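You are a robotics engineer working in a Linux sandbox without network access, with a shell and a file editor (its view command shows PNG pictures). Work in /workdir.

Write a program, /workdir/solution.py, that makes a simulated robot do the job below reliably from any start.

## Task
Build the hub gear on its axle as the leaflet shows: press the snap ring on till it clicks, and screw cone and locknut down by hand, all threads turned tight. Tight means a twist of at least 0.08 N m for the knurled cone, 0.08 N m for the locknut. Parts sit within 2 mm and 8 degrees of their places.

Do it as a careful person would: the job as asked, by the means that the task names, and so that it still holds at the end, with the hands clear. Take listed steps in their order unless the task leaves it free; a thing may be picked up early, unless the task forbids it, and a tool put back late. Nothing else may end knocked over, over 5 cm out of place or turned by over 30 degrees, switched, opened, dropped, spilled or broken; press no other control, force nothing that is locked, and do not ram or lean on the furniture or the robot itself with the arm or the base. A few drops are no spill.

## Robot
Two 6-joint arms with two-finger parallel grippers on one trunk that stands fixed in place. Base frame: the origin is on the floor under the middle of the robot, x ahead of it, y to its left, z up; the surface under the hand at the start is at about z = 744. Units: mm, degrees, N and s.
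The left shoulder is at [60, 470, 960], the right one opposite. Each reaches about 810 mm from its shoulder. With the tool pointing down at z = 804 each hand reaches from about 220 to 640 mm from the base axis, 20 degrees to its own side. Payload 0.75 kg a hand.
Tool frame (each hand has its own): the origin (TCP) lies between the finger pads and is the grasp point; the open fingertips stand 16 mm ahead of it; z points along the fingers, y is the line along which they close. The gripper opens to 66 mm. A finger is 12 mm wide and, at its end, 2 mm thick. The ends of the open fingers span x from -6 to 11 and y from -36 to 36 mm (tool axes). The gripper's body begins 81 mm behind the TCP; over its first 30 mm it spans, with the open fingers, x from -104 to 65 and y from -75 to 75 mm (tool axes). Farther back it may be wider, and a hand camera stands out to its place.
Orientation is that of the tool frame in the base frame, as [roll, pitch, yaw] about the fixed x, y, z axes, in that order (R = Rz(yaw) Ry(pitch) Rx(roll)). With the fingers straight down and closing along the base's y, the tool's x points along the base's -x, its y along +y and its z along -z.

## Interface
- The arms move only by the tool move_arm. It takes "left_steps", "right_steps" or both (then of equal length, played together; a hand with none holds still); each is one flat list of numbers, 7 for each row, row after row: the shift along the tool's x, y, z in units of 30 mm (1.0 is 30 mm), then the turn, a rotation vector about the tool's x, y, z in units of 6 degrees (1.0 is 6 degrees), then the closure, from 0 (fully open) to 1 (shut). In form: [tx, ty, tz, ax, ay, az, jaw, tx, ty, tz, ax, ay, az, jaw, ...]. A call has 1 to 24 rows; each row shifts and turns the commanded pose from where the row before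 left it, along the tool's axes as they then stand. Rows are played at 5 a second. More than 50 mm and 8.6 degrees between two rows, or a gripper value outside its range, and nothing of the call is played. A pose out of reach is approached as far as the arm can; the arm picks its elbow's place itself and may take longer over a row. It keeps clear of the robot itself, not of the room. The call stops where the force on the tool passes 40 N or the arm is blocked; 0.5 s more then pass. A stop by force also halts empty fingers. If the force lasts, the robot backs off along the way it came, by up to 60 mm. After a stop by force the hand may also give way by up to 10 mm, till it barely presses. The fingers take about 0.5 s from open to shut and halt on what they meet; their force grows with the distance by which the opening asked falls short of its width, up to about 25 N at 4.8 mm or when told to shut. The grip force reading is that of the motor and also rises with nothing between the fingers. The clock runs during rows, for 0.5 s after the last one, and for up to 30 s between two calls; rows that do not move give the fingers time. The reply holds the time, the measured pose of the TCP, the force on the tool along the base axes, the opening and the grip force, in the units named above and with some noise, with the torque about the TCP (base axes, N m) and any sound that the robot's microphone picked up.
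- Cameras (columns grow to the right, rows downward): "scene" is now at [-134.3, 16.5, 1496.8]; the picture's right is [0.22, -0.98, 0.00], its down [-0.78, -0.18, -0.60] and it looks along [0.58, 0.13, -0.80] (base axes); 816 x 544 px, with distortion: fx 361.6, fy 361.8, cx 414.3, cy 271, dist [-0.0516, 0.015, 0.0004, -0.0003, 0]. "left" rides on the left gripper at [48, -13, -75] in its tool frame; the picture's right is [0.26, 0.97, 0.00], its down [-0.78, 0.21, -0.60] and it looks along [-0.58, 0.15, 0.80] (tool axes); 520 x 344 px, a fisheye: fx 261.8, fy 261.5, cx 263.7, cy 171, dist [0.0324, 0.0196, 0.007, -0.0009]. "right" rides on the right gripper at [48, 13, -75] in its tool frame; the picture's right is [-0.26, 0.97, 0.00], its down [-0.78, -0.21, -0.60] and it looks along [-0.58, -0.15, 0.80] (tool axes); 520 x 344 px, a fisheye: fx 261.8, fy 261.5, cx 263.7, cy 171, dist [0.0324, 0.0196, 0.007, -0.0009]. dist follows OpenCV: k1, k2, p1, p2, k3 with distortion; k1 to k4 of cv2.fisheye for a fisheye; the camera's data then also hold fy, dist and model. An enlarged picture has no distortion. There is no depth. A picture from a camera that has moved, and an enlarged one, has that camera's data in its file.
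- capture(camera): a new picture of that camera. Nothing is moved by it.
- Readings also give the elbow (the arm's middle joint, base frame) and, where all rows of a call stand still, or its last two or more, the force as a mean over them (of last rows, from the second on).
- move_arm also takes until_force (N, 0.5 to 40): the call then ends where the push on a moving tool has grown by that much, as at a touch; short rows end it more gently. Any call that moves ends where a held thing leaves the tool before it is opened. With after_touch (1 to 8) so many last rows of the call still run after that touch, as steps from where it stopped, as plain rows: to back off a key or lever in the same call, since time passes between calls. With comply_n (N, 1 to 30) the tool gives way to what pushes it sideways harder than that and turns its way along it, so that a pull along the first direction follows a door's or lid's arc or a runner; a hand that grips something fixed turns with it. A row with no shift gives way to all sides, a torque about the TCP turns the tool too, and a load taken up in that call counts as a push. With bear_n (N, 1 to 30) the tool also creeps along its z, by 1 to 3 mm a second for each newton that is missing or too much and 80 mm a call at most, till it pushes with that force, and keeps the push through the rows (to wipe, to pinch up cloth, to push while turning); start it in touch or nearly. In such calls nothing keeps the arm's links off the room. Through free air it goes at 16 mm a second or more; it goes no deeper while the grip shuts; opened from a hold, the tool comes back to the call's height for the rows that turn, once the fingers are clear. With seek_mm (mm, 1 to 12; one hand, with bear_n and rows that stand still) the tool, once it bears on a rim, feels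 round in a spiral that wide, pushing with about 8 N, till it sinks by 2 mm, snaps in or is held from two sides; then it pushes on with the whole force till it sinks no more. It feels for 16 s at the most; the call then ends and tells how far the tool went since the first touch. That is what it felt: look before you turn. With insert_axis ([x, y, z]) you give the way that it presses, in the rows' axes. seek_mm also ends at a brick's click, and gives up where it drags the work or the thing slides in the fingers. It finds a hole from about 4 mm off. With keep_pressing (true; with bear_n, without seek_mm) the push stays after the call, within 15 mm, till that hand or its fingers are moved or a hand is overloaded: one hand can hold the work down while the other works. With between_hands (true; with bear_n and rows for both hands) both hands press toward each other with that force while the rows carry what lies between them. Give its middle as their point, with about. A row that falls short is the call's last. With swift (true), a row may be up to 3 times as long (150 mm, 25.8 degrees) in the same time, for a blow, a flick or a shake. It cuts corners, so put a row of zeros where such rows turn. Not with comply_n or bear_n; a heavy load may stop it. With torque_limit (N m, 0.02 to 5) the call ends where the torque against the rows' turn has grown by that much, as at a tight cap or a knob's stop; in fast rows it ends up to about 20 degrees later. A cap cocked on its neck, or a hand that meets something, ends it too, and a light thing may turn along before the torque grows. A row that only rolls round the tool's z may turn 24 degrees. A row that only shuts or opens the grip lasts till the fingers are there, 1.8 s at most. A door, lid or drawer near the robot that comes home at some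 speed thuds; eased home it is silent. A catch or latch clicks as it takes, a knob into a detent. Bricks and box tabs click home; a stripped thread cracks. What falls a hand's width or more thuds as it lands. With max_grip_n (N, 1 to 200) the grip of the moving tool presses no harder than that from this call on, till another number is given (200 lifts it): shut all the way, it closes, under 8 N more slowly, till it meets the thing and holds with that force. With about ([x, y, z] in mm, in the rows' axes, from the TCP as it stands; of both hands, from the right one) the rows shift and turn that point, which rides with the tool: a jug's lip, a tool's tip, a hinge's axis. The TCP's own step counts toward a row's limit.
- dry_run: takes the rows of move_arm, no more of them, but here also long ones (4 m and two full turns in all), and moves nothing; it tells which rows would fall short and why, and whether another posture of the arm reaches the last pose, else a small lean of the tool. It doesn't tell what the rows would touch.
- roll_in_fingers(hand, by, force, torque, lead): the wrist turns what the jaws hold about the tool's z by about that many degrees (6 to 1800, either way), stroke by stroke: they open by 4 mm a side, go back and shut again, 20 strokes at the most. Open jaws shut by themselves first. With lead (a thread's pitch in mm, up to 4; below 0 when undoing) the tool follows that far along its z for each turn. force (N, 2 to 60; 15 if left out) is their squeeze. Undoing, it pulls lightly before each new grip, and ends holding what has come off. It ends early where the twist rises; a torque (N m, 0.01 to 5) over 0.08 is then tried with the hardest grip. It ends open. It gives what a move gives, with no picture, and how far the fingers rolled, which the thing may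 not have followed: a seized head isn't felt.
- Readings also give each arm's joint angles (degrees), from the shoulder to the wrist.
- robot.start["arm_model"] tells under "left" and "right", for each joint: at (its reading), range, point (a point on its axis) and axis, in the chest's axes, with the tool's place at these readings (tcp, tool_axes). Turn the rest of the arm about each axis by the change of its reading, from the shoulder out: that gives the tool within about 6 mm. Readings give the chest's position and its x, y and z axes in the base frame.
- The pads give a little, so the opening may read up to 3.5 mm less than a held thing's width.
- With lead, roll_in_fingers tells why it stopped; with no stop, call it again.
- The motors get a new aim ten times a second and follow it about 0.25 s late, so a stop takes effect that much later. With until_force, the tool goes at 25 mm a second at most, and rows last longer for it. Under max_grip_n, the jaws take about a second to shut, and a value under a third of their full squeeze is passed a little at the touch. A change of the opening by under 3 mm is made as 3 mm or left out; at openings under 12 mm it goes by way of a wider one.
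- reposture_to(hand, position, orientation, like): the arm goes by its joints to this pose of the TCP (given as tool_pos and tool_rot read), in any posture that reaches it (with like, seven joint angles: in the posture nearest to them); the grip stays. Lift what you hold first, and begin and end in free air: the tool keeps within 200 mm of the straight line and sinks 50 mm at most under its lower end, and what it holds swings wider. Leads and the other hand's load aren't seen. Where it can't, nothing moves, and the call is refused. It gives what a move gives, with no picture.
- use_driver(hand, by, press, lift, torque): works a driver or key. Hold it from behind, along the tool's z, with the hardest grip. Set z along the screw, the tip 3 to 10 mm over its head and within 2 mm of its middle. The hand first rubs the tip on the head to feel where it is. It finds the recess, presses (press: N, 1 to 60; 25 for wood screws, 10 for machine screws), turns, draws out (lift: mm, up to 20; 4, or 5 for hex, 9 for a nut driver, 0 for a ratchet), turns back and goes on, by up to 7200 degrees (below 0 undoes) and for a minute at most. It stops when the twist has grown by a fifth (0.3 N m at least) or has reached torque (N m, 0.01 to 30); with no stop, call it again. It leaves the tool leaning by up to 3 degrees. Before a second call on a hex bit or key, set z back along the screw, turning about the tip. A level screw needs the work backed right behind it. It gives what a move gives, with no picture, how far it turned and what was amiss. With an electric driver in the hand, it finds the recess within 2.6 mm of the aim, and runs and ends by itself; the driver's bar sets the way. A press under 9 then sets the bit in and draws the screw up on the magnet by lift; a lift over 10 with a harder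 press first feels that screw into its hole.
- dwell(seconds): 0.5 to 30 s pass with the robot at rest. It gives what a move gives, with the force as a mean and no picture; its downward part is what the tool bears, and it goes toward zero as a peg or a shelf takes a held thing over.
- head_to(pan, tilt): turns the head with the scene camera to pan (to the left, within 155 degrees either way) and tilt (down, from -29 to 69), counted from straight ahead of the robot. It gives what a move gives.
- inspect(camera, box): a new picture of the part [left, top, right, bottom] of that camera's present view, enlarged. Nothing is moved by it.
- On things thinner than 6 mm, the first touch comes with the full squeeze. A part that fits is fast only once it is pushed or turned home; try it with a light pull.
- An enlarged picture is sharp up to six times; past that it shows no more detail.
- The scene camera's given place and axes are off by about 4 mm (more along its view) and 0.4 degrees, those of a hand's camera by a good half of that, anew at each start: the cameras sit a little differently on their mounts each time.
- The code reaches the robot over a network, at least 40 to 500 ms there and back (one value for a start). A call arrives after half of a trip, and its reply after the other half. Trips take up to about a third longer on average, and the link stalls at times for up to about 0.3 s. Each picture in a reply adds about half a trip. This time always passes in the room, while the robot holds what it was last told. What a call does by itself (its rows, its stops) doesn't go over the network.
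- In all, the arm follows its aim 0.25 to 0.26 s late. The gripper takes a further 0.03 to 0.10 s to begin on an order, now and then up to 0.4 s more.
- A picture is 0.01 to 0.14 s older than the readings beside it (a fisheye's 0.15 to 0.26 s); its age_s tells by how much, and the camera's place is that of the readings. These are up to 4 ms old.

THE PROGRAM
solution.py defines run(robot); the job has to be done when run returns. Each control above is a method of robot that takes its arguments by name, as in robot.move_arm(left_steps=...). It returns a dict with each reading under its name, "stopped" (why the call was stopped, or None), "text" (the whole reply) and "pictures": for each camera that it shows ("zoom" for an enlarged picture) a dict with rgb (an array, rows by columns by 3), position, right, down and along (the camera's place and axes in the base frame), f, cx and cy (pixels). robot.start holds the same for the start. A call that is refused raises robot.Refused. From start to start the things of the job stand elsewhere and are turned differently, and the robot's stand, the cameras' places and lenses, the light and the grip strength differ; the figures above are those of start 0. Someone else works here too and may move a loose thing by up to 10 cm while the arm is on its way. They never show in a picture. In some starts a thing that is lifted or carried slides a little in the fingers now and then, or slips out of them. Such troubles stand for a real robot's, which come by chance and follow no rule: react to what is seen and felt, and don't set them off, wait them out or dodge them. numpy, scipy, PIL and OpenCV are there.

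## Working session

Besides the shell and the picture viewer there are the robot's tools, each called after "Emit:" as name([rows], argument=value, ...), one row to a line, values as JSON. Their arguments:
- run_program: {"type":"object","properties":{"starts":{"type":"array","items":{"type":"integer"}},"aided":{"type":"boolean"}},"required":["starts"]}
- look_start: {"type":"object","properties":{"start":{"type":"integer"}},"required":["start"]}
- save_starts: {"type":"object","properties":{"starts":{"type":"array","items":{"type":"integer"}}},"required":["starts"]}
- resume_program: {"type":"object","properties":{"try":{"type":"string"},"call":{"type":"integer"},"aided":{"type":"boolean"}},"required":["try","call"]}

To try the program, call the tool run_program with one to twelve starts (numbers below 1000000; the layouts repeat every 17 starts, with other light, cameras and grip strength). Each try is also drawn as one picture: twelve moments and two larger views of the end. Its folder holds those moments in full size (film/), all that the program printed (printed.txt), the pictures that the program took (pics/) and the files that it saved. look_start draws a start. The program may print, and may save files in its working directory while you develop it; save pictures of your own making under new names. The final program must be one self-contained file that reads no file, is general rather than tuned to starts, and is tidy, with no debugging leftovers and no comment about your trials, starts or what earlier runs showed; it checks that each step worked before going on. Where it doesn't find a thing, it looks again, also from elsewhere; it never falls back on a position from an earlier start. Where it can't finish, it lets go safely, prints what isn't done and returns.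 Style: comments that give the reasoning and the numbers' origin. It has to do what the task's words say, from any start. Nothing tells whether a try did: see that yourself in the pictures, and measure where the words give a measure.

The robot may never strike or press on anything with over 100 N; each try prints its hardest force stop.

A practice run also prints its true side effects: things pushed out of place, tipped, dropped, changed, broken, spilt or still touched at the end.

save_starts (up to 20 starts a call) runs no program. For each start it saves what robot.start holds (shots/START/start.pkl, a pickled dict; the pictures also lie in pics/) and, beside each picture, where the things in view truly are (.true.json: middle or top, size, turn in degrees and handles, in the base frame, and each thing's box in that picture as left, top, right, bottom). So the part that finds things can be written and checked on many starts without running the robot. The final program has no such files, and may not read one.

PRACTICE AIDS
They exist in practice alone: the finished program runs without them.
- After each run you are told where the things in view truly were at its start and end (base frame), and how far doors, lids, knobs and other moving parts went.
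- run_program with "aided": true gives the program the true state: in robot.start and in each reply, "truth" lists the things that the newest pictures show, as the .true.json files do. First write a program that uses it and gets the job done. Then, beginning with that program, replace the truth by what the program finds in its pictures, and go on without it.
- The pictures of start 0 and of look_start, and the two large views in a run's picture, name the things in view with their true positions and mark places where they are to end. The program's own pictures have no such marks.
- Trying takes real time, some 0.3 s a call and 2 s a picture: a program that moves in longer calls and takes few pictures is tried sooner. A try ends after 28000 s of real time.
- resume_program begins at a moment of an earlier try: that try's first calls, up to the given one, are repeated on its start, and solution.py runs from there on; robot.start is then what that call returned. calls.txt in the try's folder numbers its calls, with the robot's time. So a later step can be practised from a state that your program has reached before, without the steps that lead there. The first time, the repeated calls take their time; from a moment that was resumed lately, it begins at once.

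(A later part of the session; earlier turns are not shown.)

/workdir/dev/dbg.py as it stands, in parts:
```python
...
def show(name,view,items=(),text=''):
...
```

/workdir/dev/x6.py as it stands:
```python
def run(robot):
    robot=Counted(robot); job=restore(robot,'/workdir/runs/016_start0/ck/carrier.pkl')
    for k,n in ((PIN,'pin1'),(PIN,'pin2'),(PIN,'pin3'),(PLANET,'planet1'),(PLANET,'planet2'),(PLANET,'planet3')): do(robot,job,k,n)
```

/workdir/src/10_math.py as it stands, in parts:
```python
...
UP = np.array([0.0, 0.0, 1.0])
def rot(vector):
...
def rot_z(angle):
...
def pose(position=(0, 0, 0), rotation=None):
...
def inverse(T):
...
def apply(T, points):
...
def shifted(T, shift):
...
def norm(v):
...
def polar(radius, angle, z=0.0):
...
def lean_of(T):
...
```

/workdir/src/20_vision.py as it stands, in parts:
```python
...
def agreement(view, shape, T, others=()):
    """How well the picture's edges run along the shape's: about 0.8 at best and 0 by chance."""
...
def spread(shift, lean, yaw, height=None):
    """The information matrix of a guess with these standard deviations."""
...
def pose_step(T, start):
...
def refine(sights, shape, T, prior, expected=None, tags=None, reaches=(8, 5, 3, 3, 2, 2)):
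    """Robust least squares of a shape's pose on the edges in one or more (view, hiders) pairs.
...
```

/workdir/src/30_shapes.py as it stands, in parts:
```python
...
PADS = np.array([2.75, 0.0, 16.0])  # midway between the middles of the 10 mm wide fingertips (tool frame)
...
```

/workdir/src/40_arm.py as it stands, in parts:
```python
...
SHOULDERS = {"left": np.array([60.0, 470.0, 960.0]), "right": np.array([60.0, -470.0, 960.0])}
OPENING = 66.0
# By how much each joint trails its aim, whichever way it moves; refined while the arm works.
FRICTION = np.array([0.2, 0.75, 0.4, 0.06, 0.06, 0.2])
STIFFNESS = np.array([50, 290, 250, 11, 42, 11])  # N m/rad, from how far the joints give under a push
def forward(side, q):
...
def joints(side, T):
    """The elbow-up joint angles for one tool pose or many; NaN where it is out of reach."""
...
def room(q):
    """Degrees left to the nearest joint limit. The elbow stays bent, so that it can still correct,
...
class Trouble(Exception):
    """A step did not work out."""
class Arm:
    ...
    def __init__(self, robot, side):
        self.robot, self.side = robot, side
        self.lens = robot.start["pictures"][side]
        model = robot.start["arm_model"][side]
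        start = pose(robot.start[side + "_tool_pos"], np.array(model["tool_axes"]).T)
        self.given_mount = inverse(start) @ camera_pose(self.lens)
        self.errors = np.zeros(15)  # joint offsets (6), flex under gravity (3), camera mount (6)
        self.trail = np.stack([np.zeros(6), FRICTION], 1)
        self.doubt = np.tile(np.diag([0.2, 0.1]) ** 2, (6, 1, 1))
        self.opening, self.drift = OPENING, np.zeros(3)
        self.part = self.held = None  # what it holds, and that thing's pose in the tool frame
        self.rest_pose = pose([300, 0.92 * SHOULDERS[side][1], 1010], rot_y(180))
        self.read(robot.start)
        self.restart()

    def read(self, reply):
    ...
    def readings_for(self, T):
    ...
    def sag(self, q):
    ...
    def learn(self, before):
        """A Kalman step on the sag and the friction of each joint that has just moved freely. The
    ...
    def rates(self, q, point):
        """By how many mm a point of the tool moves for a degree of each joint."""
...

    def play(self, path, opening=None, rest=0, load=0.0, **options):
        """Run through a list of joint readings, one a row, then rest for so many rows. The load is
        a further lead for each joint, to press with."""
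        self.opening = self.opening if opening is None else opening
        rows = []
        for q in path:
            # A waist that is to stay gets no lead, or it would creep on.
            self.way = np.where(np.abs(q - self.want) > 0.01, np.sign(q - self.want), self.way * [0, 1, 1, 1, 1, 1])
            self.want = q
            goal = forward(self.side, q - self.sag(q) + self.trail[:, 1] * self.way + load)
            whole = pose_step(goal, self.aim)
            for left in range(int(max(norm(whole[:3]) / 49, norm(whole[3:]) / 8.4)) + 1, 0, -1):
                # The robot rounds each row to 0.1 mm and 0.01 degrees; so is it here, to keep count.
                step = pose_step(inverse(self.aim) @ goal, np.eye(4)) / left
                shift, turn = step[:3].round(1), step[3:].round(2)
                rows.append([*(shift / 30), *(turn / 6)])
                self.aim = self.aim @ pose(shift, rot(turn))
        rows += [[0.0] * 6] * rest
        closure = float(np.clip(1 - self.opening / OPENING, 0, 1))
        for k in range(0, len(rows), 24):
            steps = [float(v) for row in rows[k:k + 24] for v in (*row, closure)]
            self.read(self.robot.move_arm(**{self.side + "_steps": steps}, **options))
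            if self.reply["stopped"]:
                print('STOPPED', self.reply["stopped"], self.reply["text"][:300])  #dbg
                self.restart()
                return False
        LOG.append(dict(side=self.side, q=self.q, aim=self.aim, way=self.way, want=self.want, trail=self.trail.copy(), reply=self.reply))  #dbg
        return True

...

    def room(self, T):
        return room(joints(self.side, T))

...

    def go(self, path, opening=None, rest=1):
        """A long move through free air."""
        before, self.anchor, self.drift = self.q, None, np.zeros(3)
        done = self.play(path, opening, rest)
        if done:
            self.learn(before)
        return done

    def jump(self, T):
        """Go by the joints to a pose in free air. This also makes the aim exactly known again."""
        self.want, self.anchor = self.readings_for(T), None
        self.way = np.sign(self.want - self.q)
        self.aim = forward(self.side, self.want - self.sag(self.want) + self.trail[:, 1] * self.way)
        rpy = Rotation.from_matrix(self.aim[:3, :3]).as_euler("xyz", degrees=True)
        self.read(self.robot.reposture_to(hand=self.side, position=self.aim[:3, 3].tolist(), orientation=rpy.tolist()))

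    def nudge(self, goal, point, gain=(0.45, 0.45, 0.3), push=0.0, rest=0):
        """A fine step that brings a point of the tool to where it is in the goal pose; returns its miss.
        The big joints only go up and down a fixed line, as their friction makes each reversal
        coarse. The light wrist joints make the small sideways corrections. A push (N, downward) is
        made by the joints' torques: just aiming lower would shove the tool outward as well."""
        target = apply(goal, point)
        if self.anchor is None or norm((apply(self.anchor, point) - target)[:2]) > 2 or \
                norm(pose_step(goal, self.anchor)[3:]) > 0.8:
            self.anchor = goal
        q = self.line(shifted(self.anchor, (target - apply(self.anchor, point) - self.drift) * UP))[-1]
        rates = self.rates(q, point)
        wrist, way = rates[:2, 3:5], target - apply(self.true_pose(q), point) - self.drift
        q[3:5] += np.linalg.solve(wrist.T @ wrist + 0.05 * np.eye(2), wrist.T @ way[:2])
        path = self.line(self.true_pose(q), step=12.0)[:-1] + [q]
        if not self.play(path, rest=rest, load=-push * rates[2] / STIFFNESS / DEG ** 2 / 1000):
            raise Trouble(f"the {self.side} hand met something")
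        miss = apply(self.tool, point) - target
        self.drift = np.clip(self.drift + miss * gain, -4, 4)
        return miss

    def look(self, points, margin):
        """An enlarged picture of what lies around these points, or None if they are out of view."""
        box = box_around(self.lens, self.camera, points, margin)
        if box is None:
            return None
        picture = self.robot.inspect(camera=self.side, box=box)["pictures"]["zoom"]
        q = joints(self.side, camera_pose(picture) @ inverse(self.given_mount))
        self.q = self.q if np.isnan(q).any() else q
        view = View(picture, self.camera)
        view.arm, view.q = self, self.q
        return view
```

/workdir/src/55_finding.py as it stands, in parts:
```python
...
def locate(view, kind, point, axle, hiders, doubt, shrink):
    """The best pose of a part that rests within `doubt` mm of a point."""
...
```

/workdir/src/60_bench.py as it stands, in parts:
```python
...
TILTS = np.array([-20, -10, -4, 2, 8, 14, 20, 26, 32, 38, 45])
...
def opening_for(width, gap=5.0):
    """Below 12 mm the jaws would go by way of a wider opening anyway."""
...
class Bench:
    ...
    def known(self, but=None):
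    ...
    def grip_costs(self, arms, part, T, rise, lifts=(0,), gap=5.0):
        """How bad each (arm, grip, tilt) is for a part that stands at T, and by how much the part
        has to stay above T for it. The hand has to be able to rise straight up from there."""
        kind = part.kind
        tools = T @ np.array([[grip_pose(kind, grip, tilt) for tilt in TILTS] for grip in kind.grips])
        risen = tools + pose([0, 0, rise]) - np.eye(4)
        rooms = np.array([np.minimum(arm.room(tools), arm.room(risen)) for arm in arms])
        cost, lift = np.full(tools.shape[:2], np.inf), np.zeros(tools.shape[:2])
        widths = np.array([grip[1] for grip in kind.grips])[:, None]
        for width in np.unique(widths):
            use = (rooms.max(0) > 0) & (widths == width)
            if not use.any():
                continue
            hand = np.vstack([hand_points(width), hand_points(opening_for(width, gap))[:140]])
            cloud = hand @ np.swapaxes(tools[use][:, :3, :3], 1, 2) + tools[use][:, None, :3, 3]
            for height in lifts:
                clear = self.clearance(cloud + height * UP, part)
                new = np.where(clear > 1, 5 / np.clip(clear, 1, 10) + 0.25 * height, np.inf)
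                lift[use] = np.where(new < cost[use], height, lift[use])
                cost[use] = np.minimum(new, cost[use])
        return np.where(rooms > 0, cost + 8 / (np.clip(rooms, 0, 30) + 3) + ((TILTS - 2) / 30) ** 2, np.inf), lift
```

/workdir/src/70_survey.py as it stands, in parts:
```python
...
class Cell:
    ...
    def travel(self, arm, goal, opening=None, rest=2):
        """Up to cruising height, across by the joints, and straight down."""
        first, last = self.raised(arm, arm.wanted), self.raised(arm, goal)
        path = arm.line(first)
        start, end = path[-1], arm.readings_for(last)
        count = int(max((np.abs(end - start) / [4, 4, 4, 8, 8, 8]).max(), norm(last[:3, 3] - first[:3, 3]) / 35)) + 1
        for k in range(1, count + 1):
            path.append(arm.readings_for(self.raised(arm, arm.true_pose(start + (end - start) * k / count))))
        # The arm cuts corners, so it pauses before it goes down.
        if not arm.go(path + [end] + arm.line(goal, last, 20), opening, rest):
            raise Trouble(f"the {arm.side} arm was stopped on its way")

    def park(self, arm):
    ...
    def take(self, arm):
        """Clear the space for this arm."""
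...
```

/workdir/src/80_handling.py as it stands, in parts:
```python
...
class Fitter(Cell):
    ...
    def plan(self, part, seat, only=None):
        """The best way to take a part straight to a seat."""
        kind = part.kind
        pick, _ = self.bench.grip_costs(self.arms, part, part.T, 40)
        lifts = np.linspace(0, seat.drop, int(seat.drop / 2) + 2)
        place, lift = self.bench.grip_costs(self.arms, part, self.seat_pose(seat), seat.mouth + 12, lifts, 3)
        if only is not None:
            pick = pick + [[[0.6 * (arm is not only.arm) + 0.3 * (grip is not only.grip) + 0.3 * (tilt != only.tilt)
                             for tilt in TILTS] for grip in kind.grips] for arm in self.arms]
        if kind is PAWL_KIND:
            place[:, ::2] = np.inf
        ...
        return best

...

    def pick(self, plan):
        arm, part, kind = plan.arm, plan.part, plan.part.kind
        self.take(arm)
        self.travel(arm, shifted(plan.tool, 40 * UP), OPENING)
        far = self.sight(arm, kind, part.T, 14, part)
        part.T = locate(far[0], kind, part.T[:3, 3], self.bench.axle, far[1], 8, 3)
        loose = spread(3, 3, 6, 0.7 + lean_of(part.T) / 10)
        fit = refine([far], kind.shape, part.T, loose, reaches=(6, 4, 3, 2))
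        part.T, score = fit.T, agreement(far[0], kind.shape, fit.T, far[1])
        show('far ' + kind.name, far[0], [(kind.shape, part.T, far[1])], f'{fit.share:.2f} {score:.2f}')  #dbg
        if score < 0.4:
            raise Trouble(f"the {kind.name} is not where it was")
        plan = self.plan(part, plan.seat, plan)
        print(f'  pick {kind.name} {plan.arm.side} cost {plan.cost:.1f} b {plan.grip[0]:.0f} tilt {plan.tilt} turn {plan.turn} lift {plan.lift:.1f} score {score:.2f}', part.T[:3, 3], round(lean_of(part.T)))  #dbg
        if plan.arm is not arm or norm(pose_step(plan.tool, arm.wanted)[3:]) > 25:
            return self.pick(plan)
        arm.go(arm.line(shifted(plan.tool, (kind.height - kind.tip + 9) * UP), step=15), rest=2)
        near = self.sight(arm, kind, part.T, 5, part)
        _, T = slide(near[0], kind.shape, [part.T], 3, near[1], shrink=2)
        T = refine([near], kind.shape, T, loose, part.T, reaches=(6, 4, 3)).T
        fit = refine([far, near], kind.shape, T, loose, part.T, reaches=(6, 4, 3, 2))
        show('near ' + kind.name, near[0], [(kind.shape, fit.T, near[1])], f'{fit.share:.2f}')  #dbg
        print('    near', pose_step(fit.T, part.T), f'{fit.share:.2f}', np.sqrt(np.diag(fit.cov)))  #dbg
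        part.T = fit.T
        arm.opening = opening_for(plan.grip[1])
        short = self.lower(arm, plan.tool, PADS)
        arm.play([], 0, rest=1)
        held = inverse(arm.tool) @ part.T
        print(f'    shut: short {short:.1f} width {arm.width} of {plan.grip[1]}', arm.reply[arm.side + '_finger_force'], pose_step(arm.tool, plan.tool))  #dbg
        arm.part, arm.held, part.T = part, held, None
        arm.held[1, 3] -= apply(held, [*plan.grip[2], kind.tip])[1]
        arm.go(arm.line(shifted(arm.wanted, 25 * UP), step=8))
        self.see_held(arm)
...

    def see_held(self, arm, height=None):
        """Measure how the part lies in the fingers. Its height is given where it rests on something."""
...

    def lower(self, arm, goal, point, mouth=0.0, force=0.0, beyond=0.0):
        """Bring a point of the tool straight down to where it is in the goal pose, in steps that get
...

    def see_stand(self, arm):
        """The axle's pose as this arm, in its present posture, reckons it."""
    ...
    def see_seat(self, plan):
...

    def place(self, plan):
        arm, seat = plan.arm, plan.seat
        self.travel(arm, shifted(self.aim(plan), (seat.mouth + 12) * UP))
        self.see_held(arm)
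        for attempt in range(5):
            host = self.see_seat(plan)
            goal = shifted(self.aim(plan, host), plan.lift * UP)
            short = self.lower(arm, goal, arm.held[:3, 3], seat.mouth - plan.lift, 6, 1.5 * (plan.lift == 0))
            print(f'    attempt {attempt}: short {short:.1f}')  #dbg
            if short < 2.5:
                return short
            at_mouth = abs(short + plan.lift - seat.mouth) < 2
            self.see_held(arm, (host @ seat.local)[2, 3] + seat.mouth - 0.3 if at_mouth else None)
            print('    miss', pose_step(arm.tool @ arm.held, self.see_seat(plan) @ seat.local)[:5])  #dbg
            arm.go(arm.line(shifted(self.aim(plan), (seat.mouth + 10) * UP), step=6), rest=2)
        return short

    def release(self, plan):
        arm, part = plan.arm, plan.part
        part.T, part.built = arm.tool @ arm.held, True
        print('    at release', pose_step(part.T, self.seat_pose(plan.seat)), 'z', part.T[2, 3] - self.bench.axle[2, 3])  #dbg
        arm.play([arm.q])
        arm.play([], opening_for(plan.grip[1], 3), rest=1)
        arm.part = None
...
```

```bash
cd /workdir
python3 - <<'EOF'
import re
p='src/40_arm.py'; s=open(p).read()
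a=s.index('    def play(self'); b=s.index('    def room(self, T)')
s=s[:a]+'''    def send(self, aims, opening=None, rest=0, **options):
        """Run the motors' aim through these poses, then rest for so many rows."""
        self.opening = self.opening if opening is None else opening
        rows = []
        for aim in aims:
            whole = pose_step(aim, self.aim)
            for left in range(int(max(norm(whole[:3]) / 49, norm(whole[3:]) / 8.4)) + 1, 0, -1):
                # The robot rounds each row to 0.1 mm and 0.01 degrees; so is it here, to keep count.
                step = pose_step(inverse(self.aim) @ aim, np.eye(4)) / left
                shift, turn = step[:3].round(1), step[3:].round(2)
                rows.append([*(shift / 30), *(turn / 6)])
                self.aim = self.aim @ pose(shift, rot(turn))
        rows += [[0.0] * 6] * rest
        closure = float(np.clip(1 - self.opening / OPENING, 0, 1))
        for k in range(0, len(rows), 24):
            steps = [float(v) for row in rows[k:k + 24] for v in (*row, closure)]
            self.read(self.robot.move_arm(**{self.side + "_steps": steps}, **options))
            if self.reply["stopped"]:
                print('STOPPED', self.reply["stopped"], self.reply["text"][:300])  #dbg
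                self.restart()
                raise Trouble(f"the {self.side} arm was stopped: {self.reply['stopped']}")

    def lead(self, q):
        """The aim that brings the joints from where they were last wanted to these readings."""
        # A waist that is to stay gets no lead, or it would creep on.
        moving = np.abs(q - self.want) > [0.06, 0.01, 0.01, 0.01, 0.01, 0.01]
        self.way, self.want = np.where(moving, np.sign(q - self.want), self.way * [0, 1, 1, 1, 1, 1]), q
        return forward(self.side, q - self.sag(q) + self.trail[:, 1] * self.way)

    def restart(self):
        """After a move that the robot led itself, its aim is only roughly known."""
        self.want, self.way = self.q, np.zeros(6)
        self.aim = forward(self.side, self.q - self.sag(self.q))

'''+s[b:]
a=s.index('    def go(self'); b=s.index('    def look(self')
s=s[:a]+'''    def go(self, path, opening=None, rest=1):
        """Move through a list of joint readings, one a row."""
        before = self.q
        self.send([self.lead(q) for q in path], opening, rest)
        self.learn(before)

    def jump(self, T):
        """Go by the joints to a pose in free air. This also makes the aim exactly known again."""
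        self.aim = self.lead(self.readings_for(T))
        rpy = Rotation.from_matrix(self.aim[:3, :3]).as_euler("xyz", degrees=True)
        self.read(self.robot.reposture_to(hand=self.side, position=self.aim[:3, 3].tolist(), orientation=rpy.tolist()))

    def shift(self, way):
        self.send([shifted(self.aim, way)])
        self.want = self.q

    def slant(self, goal):
        """The line over a goal, nearly upright, along which neither shoulder nor elbow comes to a
        stop. A joint that stops sticks in its friction and no longer answers to corrections."""
        q = self.readings_for(goal)
        out = polar(1, q[0])
        per_out, per_up = (q - self.readings_for(shifted(goal, -e)) for e in (out, UP))
        return UP - out * np.clip((per_up[2] - 0.8 * per_up[1]) / (per_out[2] - 0.8 * per_out[1]), -0.12, 0.12)

    def approach(self, goal, point, tolerance, beyond=0.0):
        """Bring a point of the tool down to where it is in the goal pose, to about 0.3 mm.
        Each new orientation lands the hand up to a mm off, while plain shifts land to 0.3 mm. So the
        sideways miss is mended first, with a small twist that makes the robot take up the new
        orientation however little it differs; the rest are shifts that average out their misses."""
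        line, target = self.slant(goal), apply(goal, point)
        self.go(self.line(shifted(goal, RUN_UP * line), step=12.0) + [self.readings_for(shifted(goal, 21 * line))])
        across = polar(1, self.q[0] + 90)
        trace = []  #dbg
        for k in range(10):
            miss = (apply(self.tool, point) - target) @ across
            trace.append(round(float(miss), 1))  #dbg
            if abs(miss) < tolerance * (1 + k / 8):
                break
            roll = miss / (self.rates(self.q, point)[:, 3] @ across) * max(0.3, 0.9 / (k + 1))
            self.send([self.aim @ pose(rotation=rot_z(2.5)), self.lead(self.want - [0, 0, 0, np.clip(roll, -1, 1), 0, 0])])
        heights = (21, 15.5, 10, 4.5, -beyond)
        for height, lower, gain in zip(heights, heights[1:], (0.7, 0.7, 0.45, 0.33)):
            miss = apply(self.tool, point) - target - height * line
            trace.append(np.array([miss @ np.cross(across, UP), miss @ across, miss[2]]).round(1))  #dbg
            miss -= (miss @ across) * across
            self.shift((lower - height) * line - gain * np.clip(miss, -4, 4))
        miss = apply(self.tool, point) - target + beyond * line  #dbg
        print('    approach', *trace, np.array([miss @ np.cross(across, UP), miss @ across, miss[2]]).round(1), 'elbow', round(self.q[2]))  #dbg

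'''+s[b:]
s=s.replace("self.opening, self.drift = OPENING, np.zeros(3)","self.opening = OPENING")
s=s.replace("OPENING = 66.0\n","OPENING = 66.0\nRUN_UP = 27.0  # a fine approach begins so far over its goal\n")
open(p,'w').write(s)

p='src/70_survey.py'; s=open(p).read()
s=s.replace('''        if not arm.go(path + [end] + arm.line(goal, last, 20), opening, rest):
            raise Trouble(f"the {arm.side} arm was stopped on its way")
''','''        arm.go(path + [end] + arm.line(goal, last, 20), opening, rest)
''')
open(p,'w').write(s)

p='src/60_bench.py'; s=open(p).read()
s=s.replace('''        rooms = np.array([np.minimum(arm.room(tools), arm.room(risen)) for arm in arms])
''','''        rooms = np.array([np.minimum(arm.room(tools), arm.room(risen)) for arm in arms])
        # A stretched arm lands less precisely.
        stretch = np.array([np.nan_to_num(75 - joints(arm.side, tools)[..., 2]).clip(0) / 30 for arm in arms])
''')
s=s.replace("return np.where(rooms > 0, cost + 8 / (np.clip(rooms, 0, 30) + 3) + ((TILTS - 2) / 30) ** 2, np.inf), lift",
"cost = cost + 8 / (np.clip(rooms, 0, 30) + 3) + ((TILTS - 2) / 30) ** 2 + stretch ** 2 / 2\n        return np.where(rooms > 0, cost, np.inf), lift")
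open(p,'w').write(s)

p='src/80_handling.py'; s=open(p).read()
a=s.index('    def pick(self'); b=s.index('    def see_held(')
s=s[:a]+'''    def pick(self, plan):
        part, kind = plan.part, plan.part.kind
        for _ in range(4):
            arm = plan.arm
            self.take(arm)
            self.travel(arm, shifted(plan.tool, max(RUN_UP, kind.height - kind.tip + 20) * UP), OPENING)
            sight, before = self.sight(arm, kind, part.T, 14, part), plan.tool
            T = locate(sight[0], kind, part.T[:3, 3], self.bench.axle, sight[1], 8, 3)
            fit = refine([sight], kind.shape, T, spread(3, 3, 6, 0.7 + lean_of(T) / 10), reaches=(6, 4, 3, 2))
            score = agreement(sight[0], kind.shape, fit.T, sight[1])
            show('far ' + kind.name, sight[0], [(kind.shape, fit.T, sight[1])], f'{fit.share:.2f} {score:.2f}')  #dbg
            if score < 0.4:
                raise Trouble(f"the {kind.name} is not where it was")
            part.T = fit.T
            plan = self.plan(part, plan.seat, plan)
            print(f'  pick {kind.name} {plan.arm.side} cost {plan.cost:.1f} b {plan.grip[0]:.0f} tilt {plan.tilt} turn {plan.turn} lift {plan.lift:.1f} score {score:.2f}', part.T[:3, 3], round(lean_of(part.T)), np.sqrt(np.diag(fit.cov)))  #dbg
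            change = pose_step(plan.tool, before)
            if plan.arm is arm and norm(change[3:]) < 25 and norm(change[:3]) < 10:
                break
        arm.opening = opening_for(plan.grip[1])
        arm.approach(plan.tool, PADS, 0.5)
        short = apply(arm.tool, PADS)[2] - apply(plan.tool, PADS)[2]
        arm.send([], 0, rest=1)
        held = inverse(arm.tool) @ part.T
        print(f'    shut: short {short:.1f} width {arm.width} of {plan.grip[1]}', arm.reply[arm.side + '_finger_force'], pose_step(arm.tool, plan.tool))  #dbg
        arm.part, arm.held, part.T = part, held, None
        arm.held[1, 3] -= apply(held, [*plan.grip[2], kind.tip])[1]
        arm.go(arm.line(shifted(arm.wanted, 25 * UP), step=8), rest=2)
        self.see_held(arm)
        return plan

'''+s[b:]
a=s.index('    def lower(self'); b=s.index('    def see_stand(')
s=s[:a]+'''    def lower(self, arm, goal, point, mouth, beyond, tolerance):
        """Bring a point of the tool down through a mouth, a height over the goal at which the part has
        to find its way in, and on to a little beyond the goal. The soft arm pushes with about 1.3 N
        for each mm that it falls behind, so it gives up at 4 mm. Returns how far above the goal it stays."""
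        height = max(mouth - 1.2, -beyond)
        arm.approach(shifted(goal, mouth * UP), point, tolerance, mouth - height)
        trace = []  #dbg
        while True:
            above = (apply(arm.tool, point) - apply(goal, point))[2]
            trace.append((height, *(apply(arm.tool, point) - apply(goal, point))[:2], above - height))  #dbg
            step = min(4.5 - max(above - height, 0), height + beyond, 2.5 if height > mouth - 3 else 4.5)
            if step < 1:
                print(np.array(trace).T.round(1))  #dbg
                return above
            arm.shift(-step * UP)
            height -= step

'''+s[b:]
a=s.index('    def place(self'); b=s.index('    def release(')
s=s[:a]+'''    def place(self, plan):
        arm, seat = plan.arm, plan.seat
        self.travel(arm, shifted(self.aim(plan), (seat.mouth + RUN_UP) * UP))
        self.see_held(arm)
        host = self.see_seat(plan)
        for attempt in range(8):
            goal = shifted(self.aim(plan, host), plan.lift * UP)
            short = self.lower(arm, goal, arm.held[:3, 3], seat.mouth - plan.lift, 2.0 * (plan.lift == 0), 0.2)
            print(f'    attempt {attempt}: short {short:.1f}')  #dbg
            if short < min(2.5, seat.mouth - plan.lift - 1.5):
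                return short
            at_mouth = abs(short + plan.lift - seat.mouth) < 2
            self.see_held(arm, (host @ seat.local)[2, 3] + seat.mouth - 0.3 if at_mouth else None)
            host = self.see_seat(plan)
            print('    miss', pose_step(arm.tool @ arm.held, host @ seat.local)[:5])  #dbg
            arm.go(arm.line(shifted(arm.tool, max(8, seat.mouth - short) * UP), step=6), rest=0)
        return short

'''+s[b:]
s=s.replace("arm.play([arm.q])\n        arm.play([], opening","arm.go([arm.q], rest=0)\n        arm.send([], opening")
s=s.replace("seat.mouth + 12, lifts, 3)","seat.mouth + RUN_UP, lifts, 3)")
open(p,'w').write(s)
EOF
python3 dev/build.py dev/seq.py dev/x6.py
```

```text
1624 lines
```

Emit:
resume_program(try="016_start0", call=129)

```text
start 0: the program ran to its end; ended at 579 s after 382 calls; force stops 0; side effects: none; picture: runs/024_start0/film.png
truly, at the start (base frame, mm): ball cage middle [253.0, 239.0, 747.0], turned -91.0 degrees; ball cage middle [238.0, 179.0, 747.0], turned -112.0 degrees; planet carrier middle [360.0, 188.0, 753.0], turned -90.0 degrees; planet pin middle [277.0, -48.0, 754.0], turned -105.0 degrees; planet gear middle [222.0, 102.0, 753.0], turned -90.0 degrees; planet pin middle [360.0, -78.0, 754.0], turned -37.0 degrees; planet gear middle [238.0, 68.0, 749.0], turned -84.0 degrees; planet pin middle [361.0, 133.0, 754.0], turned 157.0 degrees; planet gear middle [236.0, -52.0, 749.0], turned -104.0 degrees; gear ring middle [452.0, 230.0, 755.0], turned -98.0 degrees; pawl middle [327.0, 36.0, 750.0], turned 143.0 degrees; pawl middle [331.0, -78.0, 750.0], turned -73.0 degrees; bronze clutch middle [286.0, 95.0, 752.0], turned -105.0 degrees; ball ring middle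 [477.0, 79.0, 753.0], turned -89.0 degrees; sprocket driver middle [369.0, -22.0, 755.0], turned -86.0 degrees; dust ring middle [442.0, -95.0, 753.0], turned -90.0 degrees
truly, at the end (base frame, mm): ball cage middle [238.0, 179.0, 747.0], turned -112.0 degrees; planet carrier middle [382.0, 70.0, 784.0], turned 145.0 degrees; planet pin middle [375.0, 85.0, 792.0], turned -78.0 degrees; planet gear middle [374.0, 85.0, 794.0], turned 34.0 degrees; planet pin middle [399.0, 68.0, 792.0], turned -141.0 degrees; planet gear middle [372.0, 56.0, 794.0], turned -60.0 degrees; planet pin middle [372.0, 56.0, 792.0], turned -29.0 degrees; planet gear middle [399.0, 68.0, 794.0], turned 83.0 degrees; gear ring middle [452.0, 230.0, 755.0], turned -98.0 degrees; pawl middle [327.0, 36.0, 750.0], turned 143.0 degrees; pawl middle [331.0, -78.0, 750.0], turned -73.0 degrees; bronze clutch middle [286.0, 95.0, 752.0], turned -105.0 degrees; ball ring middle [477.0, 79.0, 753.0], turned -89.0 degrees; sprocket driver middle [369.0, -22.0, 755.0], turned -86.0 degrees; dust ring middle [442.0, -95.0, 753.0], turned -90.0 degrees; three-lug sprocket middle [488.0, 0.0, 755.0], turned -90.0 degrees
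]
    attempt 4: short 8.9
    held [ 0.02  0.02 -0.3   0.04 -1.01 -0.08] 0.90 0.78 w 14.9 [0.1  0.08 0.16 0.23 0.31 0.1 ]
    built planet carrier [-0.08 -0.05  0.3   0.04 -0.01  0.29] 0.89 [0.05 0.05 0.14 0.19 0.2  0.44]
    miss [ 0.18 -0.69  9.22  0.62  0.31]
    approach 1.2 0.9 -0.6 -0.5 0.7 -1.0 0.7 -0.5 -0.1 [-3.6 -0.1 -4.6] [-3.2  0.3 -1.5] [-0.8  0.3 -0.7] [1.6 0.  1.2] [4.  0.3 4.5] elbow 76
[[11.8]
 [ 2.7]
 [-2.9]
 [ 4.5]]
    attempt 5: short 16.3
    held [-0.02  0.02 -0.14 -0.22 -0.72 -0.08] 0.90 0.72 w 14.9 [0.11 0.08 0.16 0.24 0.33 0.1 ]
    built planet carrier [-0.19  0.17 -0.62  0.09  0.06  0.28] 0.87 [0.04 0.04 0.15 0.2  0.21 0.38]
    miss [ 2.04 -3.35 16.48  0.5   1.07]
    approach -0.0 [-0.6 -0.  -0.4] [-0.1 -0.1  0.1] [0.5 0.3 1.4] [0.5 0.2 0.8] [-0.   0.2  0.6] elbow 76
[[11.8  9.3  4.8  0.3 -2. ]
 [ 0.1  0.   0.1  0.3  0.4]
 [ 0.2  0.   0.2  0.3  0.3]
 [ 0.6 -0.4 -0.   1.   3.2]]
    attempt 6: short 1.2
    at release [   0.41    0.31    1.2     0.35    2.09 -145.47] z 45.00654102775286
    built planet gear [-0.83 -0.92  0.6  -0.76  0.18 -0.05] 0.90 [0.1  0.08 0.2  0.29 0.33 0.09]
    after [  -0.42   -0.61    1.8    -0.18    1.21 -145.53] z 45.606840926718405
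== checkpoint planet2 call 476
t 76.97381949424744
[2.9]
  pick planet gear left cost 2.9 b 168 tilt -4 turn 282 lift 0.0 score 0.76 [238.2  -52.13 746.11] 1 [0.17 0.07 0.27 0.43 0.55 0.14]
    approach 1.2 -1.1 0.0 [-2.5  0.  -2.7] [-3.   0.  -1.9] [-1.5  0.  -0.2] [0.6 0.1 1.4] [1.7 0.  2. ] elbow 64
    shut: short 2.0 width 14.9 of 17 24.7 [ 1.08 -1.94  1.84  0.5   0.13  0.09]
    held [ 0.84  0.3   0.39 -0.1   0.12  1.35] 0.86 0.73 w 14.9 [0.13 0.06 0.18 0.33 0.34 0.11]
== checkpoint planet3_held call 489
    held [-0.01 -0.02  0.05  0.05  0.05  0.02] 0.88 0.79 w 14.9 [0.15 0.07 0.21 0.39 0.4  0.13]
    built planet carrier [ 0.41  0.21  0.   -0.12  0.01  0.54] 0.96 [0.05 0.04 0.12 0.26 0.28 0.45]
    approach -1.9 -0.9 0.3 -0.1 [-1.1 -0.1 -1.7] [-0.5 -0.1  0.5] [1.3 0.1 1.3] [1.3 0.1 1.5] [ 0.1 -0.   1.4] elbow 64
[[11.8  9.3  5.8  2.6 -0.9 -2. ]
 [ 0.   0.4  0.6  0.4  0.7  1.1]
 [-0.1 -0.1 -0.4 -0.4 -0.3 -0.5]
 [ 1.4  1.   1.3  1.   2.4  3.3]]
    attempt 0: short 1.3
    at release [  1.06  -0.49   1.34   0.47   0.62 -79.96] z 44.99004449364361
    built planet gear [-0.86 -0.11  0.28  0.32 -0.21 -0.08] 0.89 [0.35 0.07 0.61 0.47 0.94 0.15]
    after [  0.2   -0.6    1.62   0.88   0.67 -80.04] z 45.26869264024174
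== checkpoint planet3 call 511
t 28.58811855316162
```

```bash
cd /workdir; cat runs/024_start0/printed.txt | head -70
```

```text
[4.0, 3.9, 3.6, 4.7, 4.3, 3.9, 4.1, 4.0, 3.7]
  pick planet pin left cost 3.6 b 60 tilt -10 turn 270 lift 0.0 score 0.61 [363.75 132.86 746.13] 0 [0.06 0.13 0.54 0.26 0.2  6.  ]
    approach 0.9 -0.4 [-2.8 -0.4 -1.9] [-2.8 -0.3 -1.4] [-2.5 -0.4 -1.9] [-1.3 -0.3 -0.7] [ 0.4 -0.5  0.3] elbow 96
    shut: short 0.3 width 4.7 of 6 25.0 [ 0.65 -1.1   0.14  0.36  0.57  0.36]
    held [ 0.19  0.69  0.11 -1.69  0.09 -0.3 ] 0.87 0.64 w 4.7 [0.04 0.13 0.36 0.24 0.15 3.99]
== checkpoint pin1_held call 141
    held [-0.06 -0.17  0.04  0.52 -0.12  0.08] 0.89 0.72 w 4.7 [0.04 0.11 0.35 0.2  0.14 3.99]
    built planet carrier [-0.9   0.29 -0.33  0.08 -0.19 -0.08] 0.93 [0.03 0.04 0.09 0.24 0.24 0.09]
    approach 1.8 -1.4 -0.8 0.7 -0.4 -0.1 [-2.6 -0.  -4. ] [-2.8 -0.1 -0.4] [-2.7 -0.1 -1.1] [-0.9 -0.2 -0.3] [0.4 0.5 1.4] elbow 61
[[ 5.8  3.3]
 [ 0.6  1.5]
 [-0.  -0.3]
 [ 1.4  3.6]]
    attempt 0: short 6.9
    held [-0.21  0.21  0.59 -0.41  0.31 -0.04] 0.82 0.54 w 4.7 [0.3  0.12 0.28 0.3  0.86 3.99]
    built planet carrier [ 0.17 -0.45  0.21  0.11 -0.11  0.56] 0.93 [0.03 0.04 0.09 0.25 0.25 0.11]
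    miss [ 0.17 -0.37  6.63  0.08  1.55]
    approach 0.3 -1.3 -0.6 0.1 [-0.7  0.1 -2.2] [0.3 0.5 2. ] [0.3 0.7 0.7] [0.5 0.8 0.6] [0.1 0.7 1.1] elbow 62
[[ 5.8  3.3 -1.2]
 [ 0.7 -0.3 -0.3]
 [ 0.3  1.7  1.8]
 [ 1.1 -0.7  1.1]]
    attempt 1: short -0.1
    at release [ -0.25   1.75  -0.11   0.05   1.4  -90.36] z 36.96357056714794
    built planet pin [-1.21 -0.32  1.47 -0.7  -0.62 -0.06] 0.94 [0.08 0.31 0.49 0.87 0.26 5.  ]
    after [ -1.46   1.43   1.36  -0.01   0.36 -90.42] z 38.43126886468656
== checkpoint pin1 call 174
t 30.505642414093018
[4.9, 4.4, 4.3, 4.0]
  pick planet pin left cost 4.0 b 270 tilt 20 turn 120 lift 2.7 score 0.86 [279.14 -49.15 746.18] 0 [0.06 0.26 0.41 0.3  0.16 6.  ]
    approach 2.5 0.6 -0.7 0.4 [-3.2  0.4 -3.6] [-3.5  0.5 -1.9] [-1.9  0.6 -0.7] [-0.4  0.8  0.5] [1.8 0.8 1.3] elbow 78
    shut: short 1.3 width 4.7 of 6 25.1 [ 2.16 -2.19  1.36  0.36  0.58  0.53]
    held [-0.35 -0.24 -0.04  1.41 -0.26 -0.51] 0.81 0.67 w 4.7 [0.04 0.18 0.24 0.27 0.12 3.99]
== checkpoint pin2_held call 187
    held [-0.11  0.1   0.36 -0.16  0.18  0.03] 0.73 0.61 w 4.7 [0.13 0.14 0.26 0.2  0.2  3.99]
    built planet carrier [ 0.63  0.2  -0.01 -0.15  0.05 -5.57] 0.94 [0.05 0.05 0.09 0.13 0.12 0.13]
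    approach -0.6 0.0 [-2.5  0.  -2.4] [-1.8 -0.  -1.4] [-0.5  0.   0.5] [2.4 0.1 2. ] [2.6 0.6 1.9] elbow 97
[[ 3.1  0.6]
 [ 2.   2.5]
 [-1.5 -2.6]
 [ 1.9  4.4]]
    attempt 0: short 5.0
    held [-0.16  0.11  0.66 -0.07  0.51 -0.09] 0.84 0.64 w 4.7 [0.1  0.13 0.21 0.2  0.17 3.99]
    built planet carrier [ 0.11  0.04  0.16 -0.12  0.08  0.08] 0.93 [0.04 0.06 0.09 0.15 0.15 0.18]
    miss [ 1.88 -3.07  7.16  0.55 -1.44]
    approach -2.4 0.8 0.3 0.7 0.1 [-1.5  0.1 -3.7] [-0.7  0.2  1.4] [1.2 0.2 0.9] [0.6 0.4 0.6] [0.4 0.2 0.4] elbow 99
[[ 3.1  0.6]
 [ 0.3  0.6]
 [-0.   0.1]
 [ 0.4  0.6]]
    attempt 1: short 1.2
    at release [  0.57   0.08   3.89   0.43  -1.41 119.25] z 41.381126593971544
    built planet pin [-1.05  0.1   2.09  0.23  0.53  0.04] 0.48 [0.25 0.34 0.47 0.73 0.56 5.  ]
    after [ -0.48   0.18   5.98   1.12  -1.33 119.29] z 43.47217904321974
== checkpoint pin2 call 214
t 23.429601669311523
[4.8]
  pick planet pin left cost 4.8 b 300 tilt 20 turn 348 lift 2.7 score 0.76 [362.52 -79.35 746.18] 0 [0.17 0.21 0.41 0.27 0.23 6.  ]
    approach 1.1 0.2 [-3.3  0.2 -4.3] [-1.9  0.6 -1.2] [-1.2  0.3 -0.3] [0.5 0.4 1.2] [2.4 0.3 2.3] elbow 55
    shut: short 2.3 width 4.7 of 6 24.7 [ 1.41 -1.34  1.22  0.35  0.49  0.37]
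    held [ 0.18  0.48 -0.03 -0.83  0.04  0.28] 0.79 0.80 w 4.7 [0.12 0.13 0.23 0.19 0.18 4.  ]
== checkpoint pin3_held call 225
    held [ 0.06 -0.08  0.03  0.21  0.04 -0.11] 0.78 0.77 w 4.7 [0.16 0.07 0.23 0.13 0.23 4.  ]
    built planet carrier [-1.23  0.41  0.36 -0.09 -0.79  0.16] 0.98 [0.06 0.03 0.09 0.14 0.12 0.17]
    approach 2.2 0.3 0.3 0.1 [-2.1  0.1 -4.8] [-1.7  0.   0.2] [-1.7 -0.1 -0.3] [-0.3 -0.1 -0.2] [ 2.1 -0.1  2.7] elbow 53
[[ 3.1  1.4  0.1]
 [ 1.4  1.3  1.6]
 [-1.6 -1.5 -1.9]
 [ 2.7  3.2  4.3]]
    attempt 0: short 4.4
```

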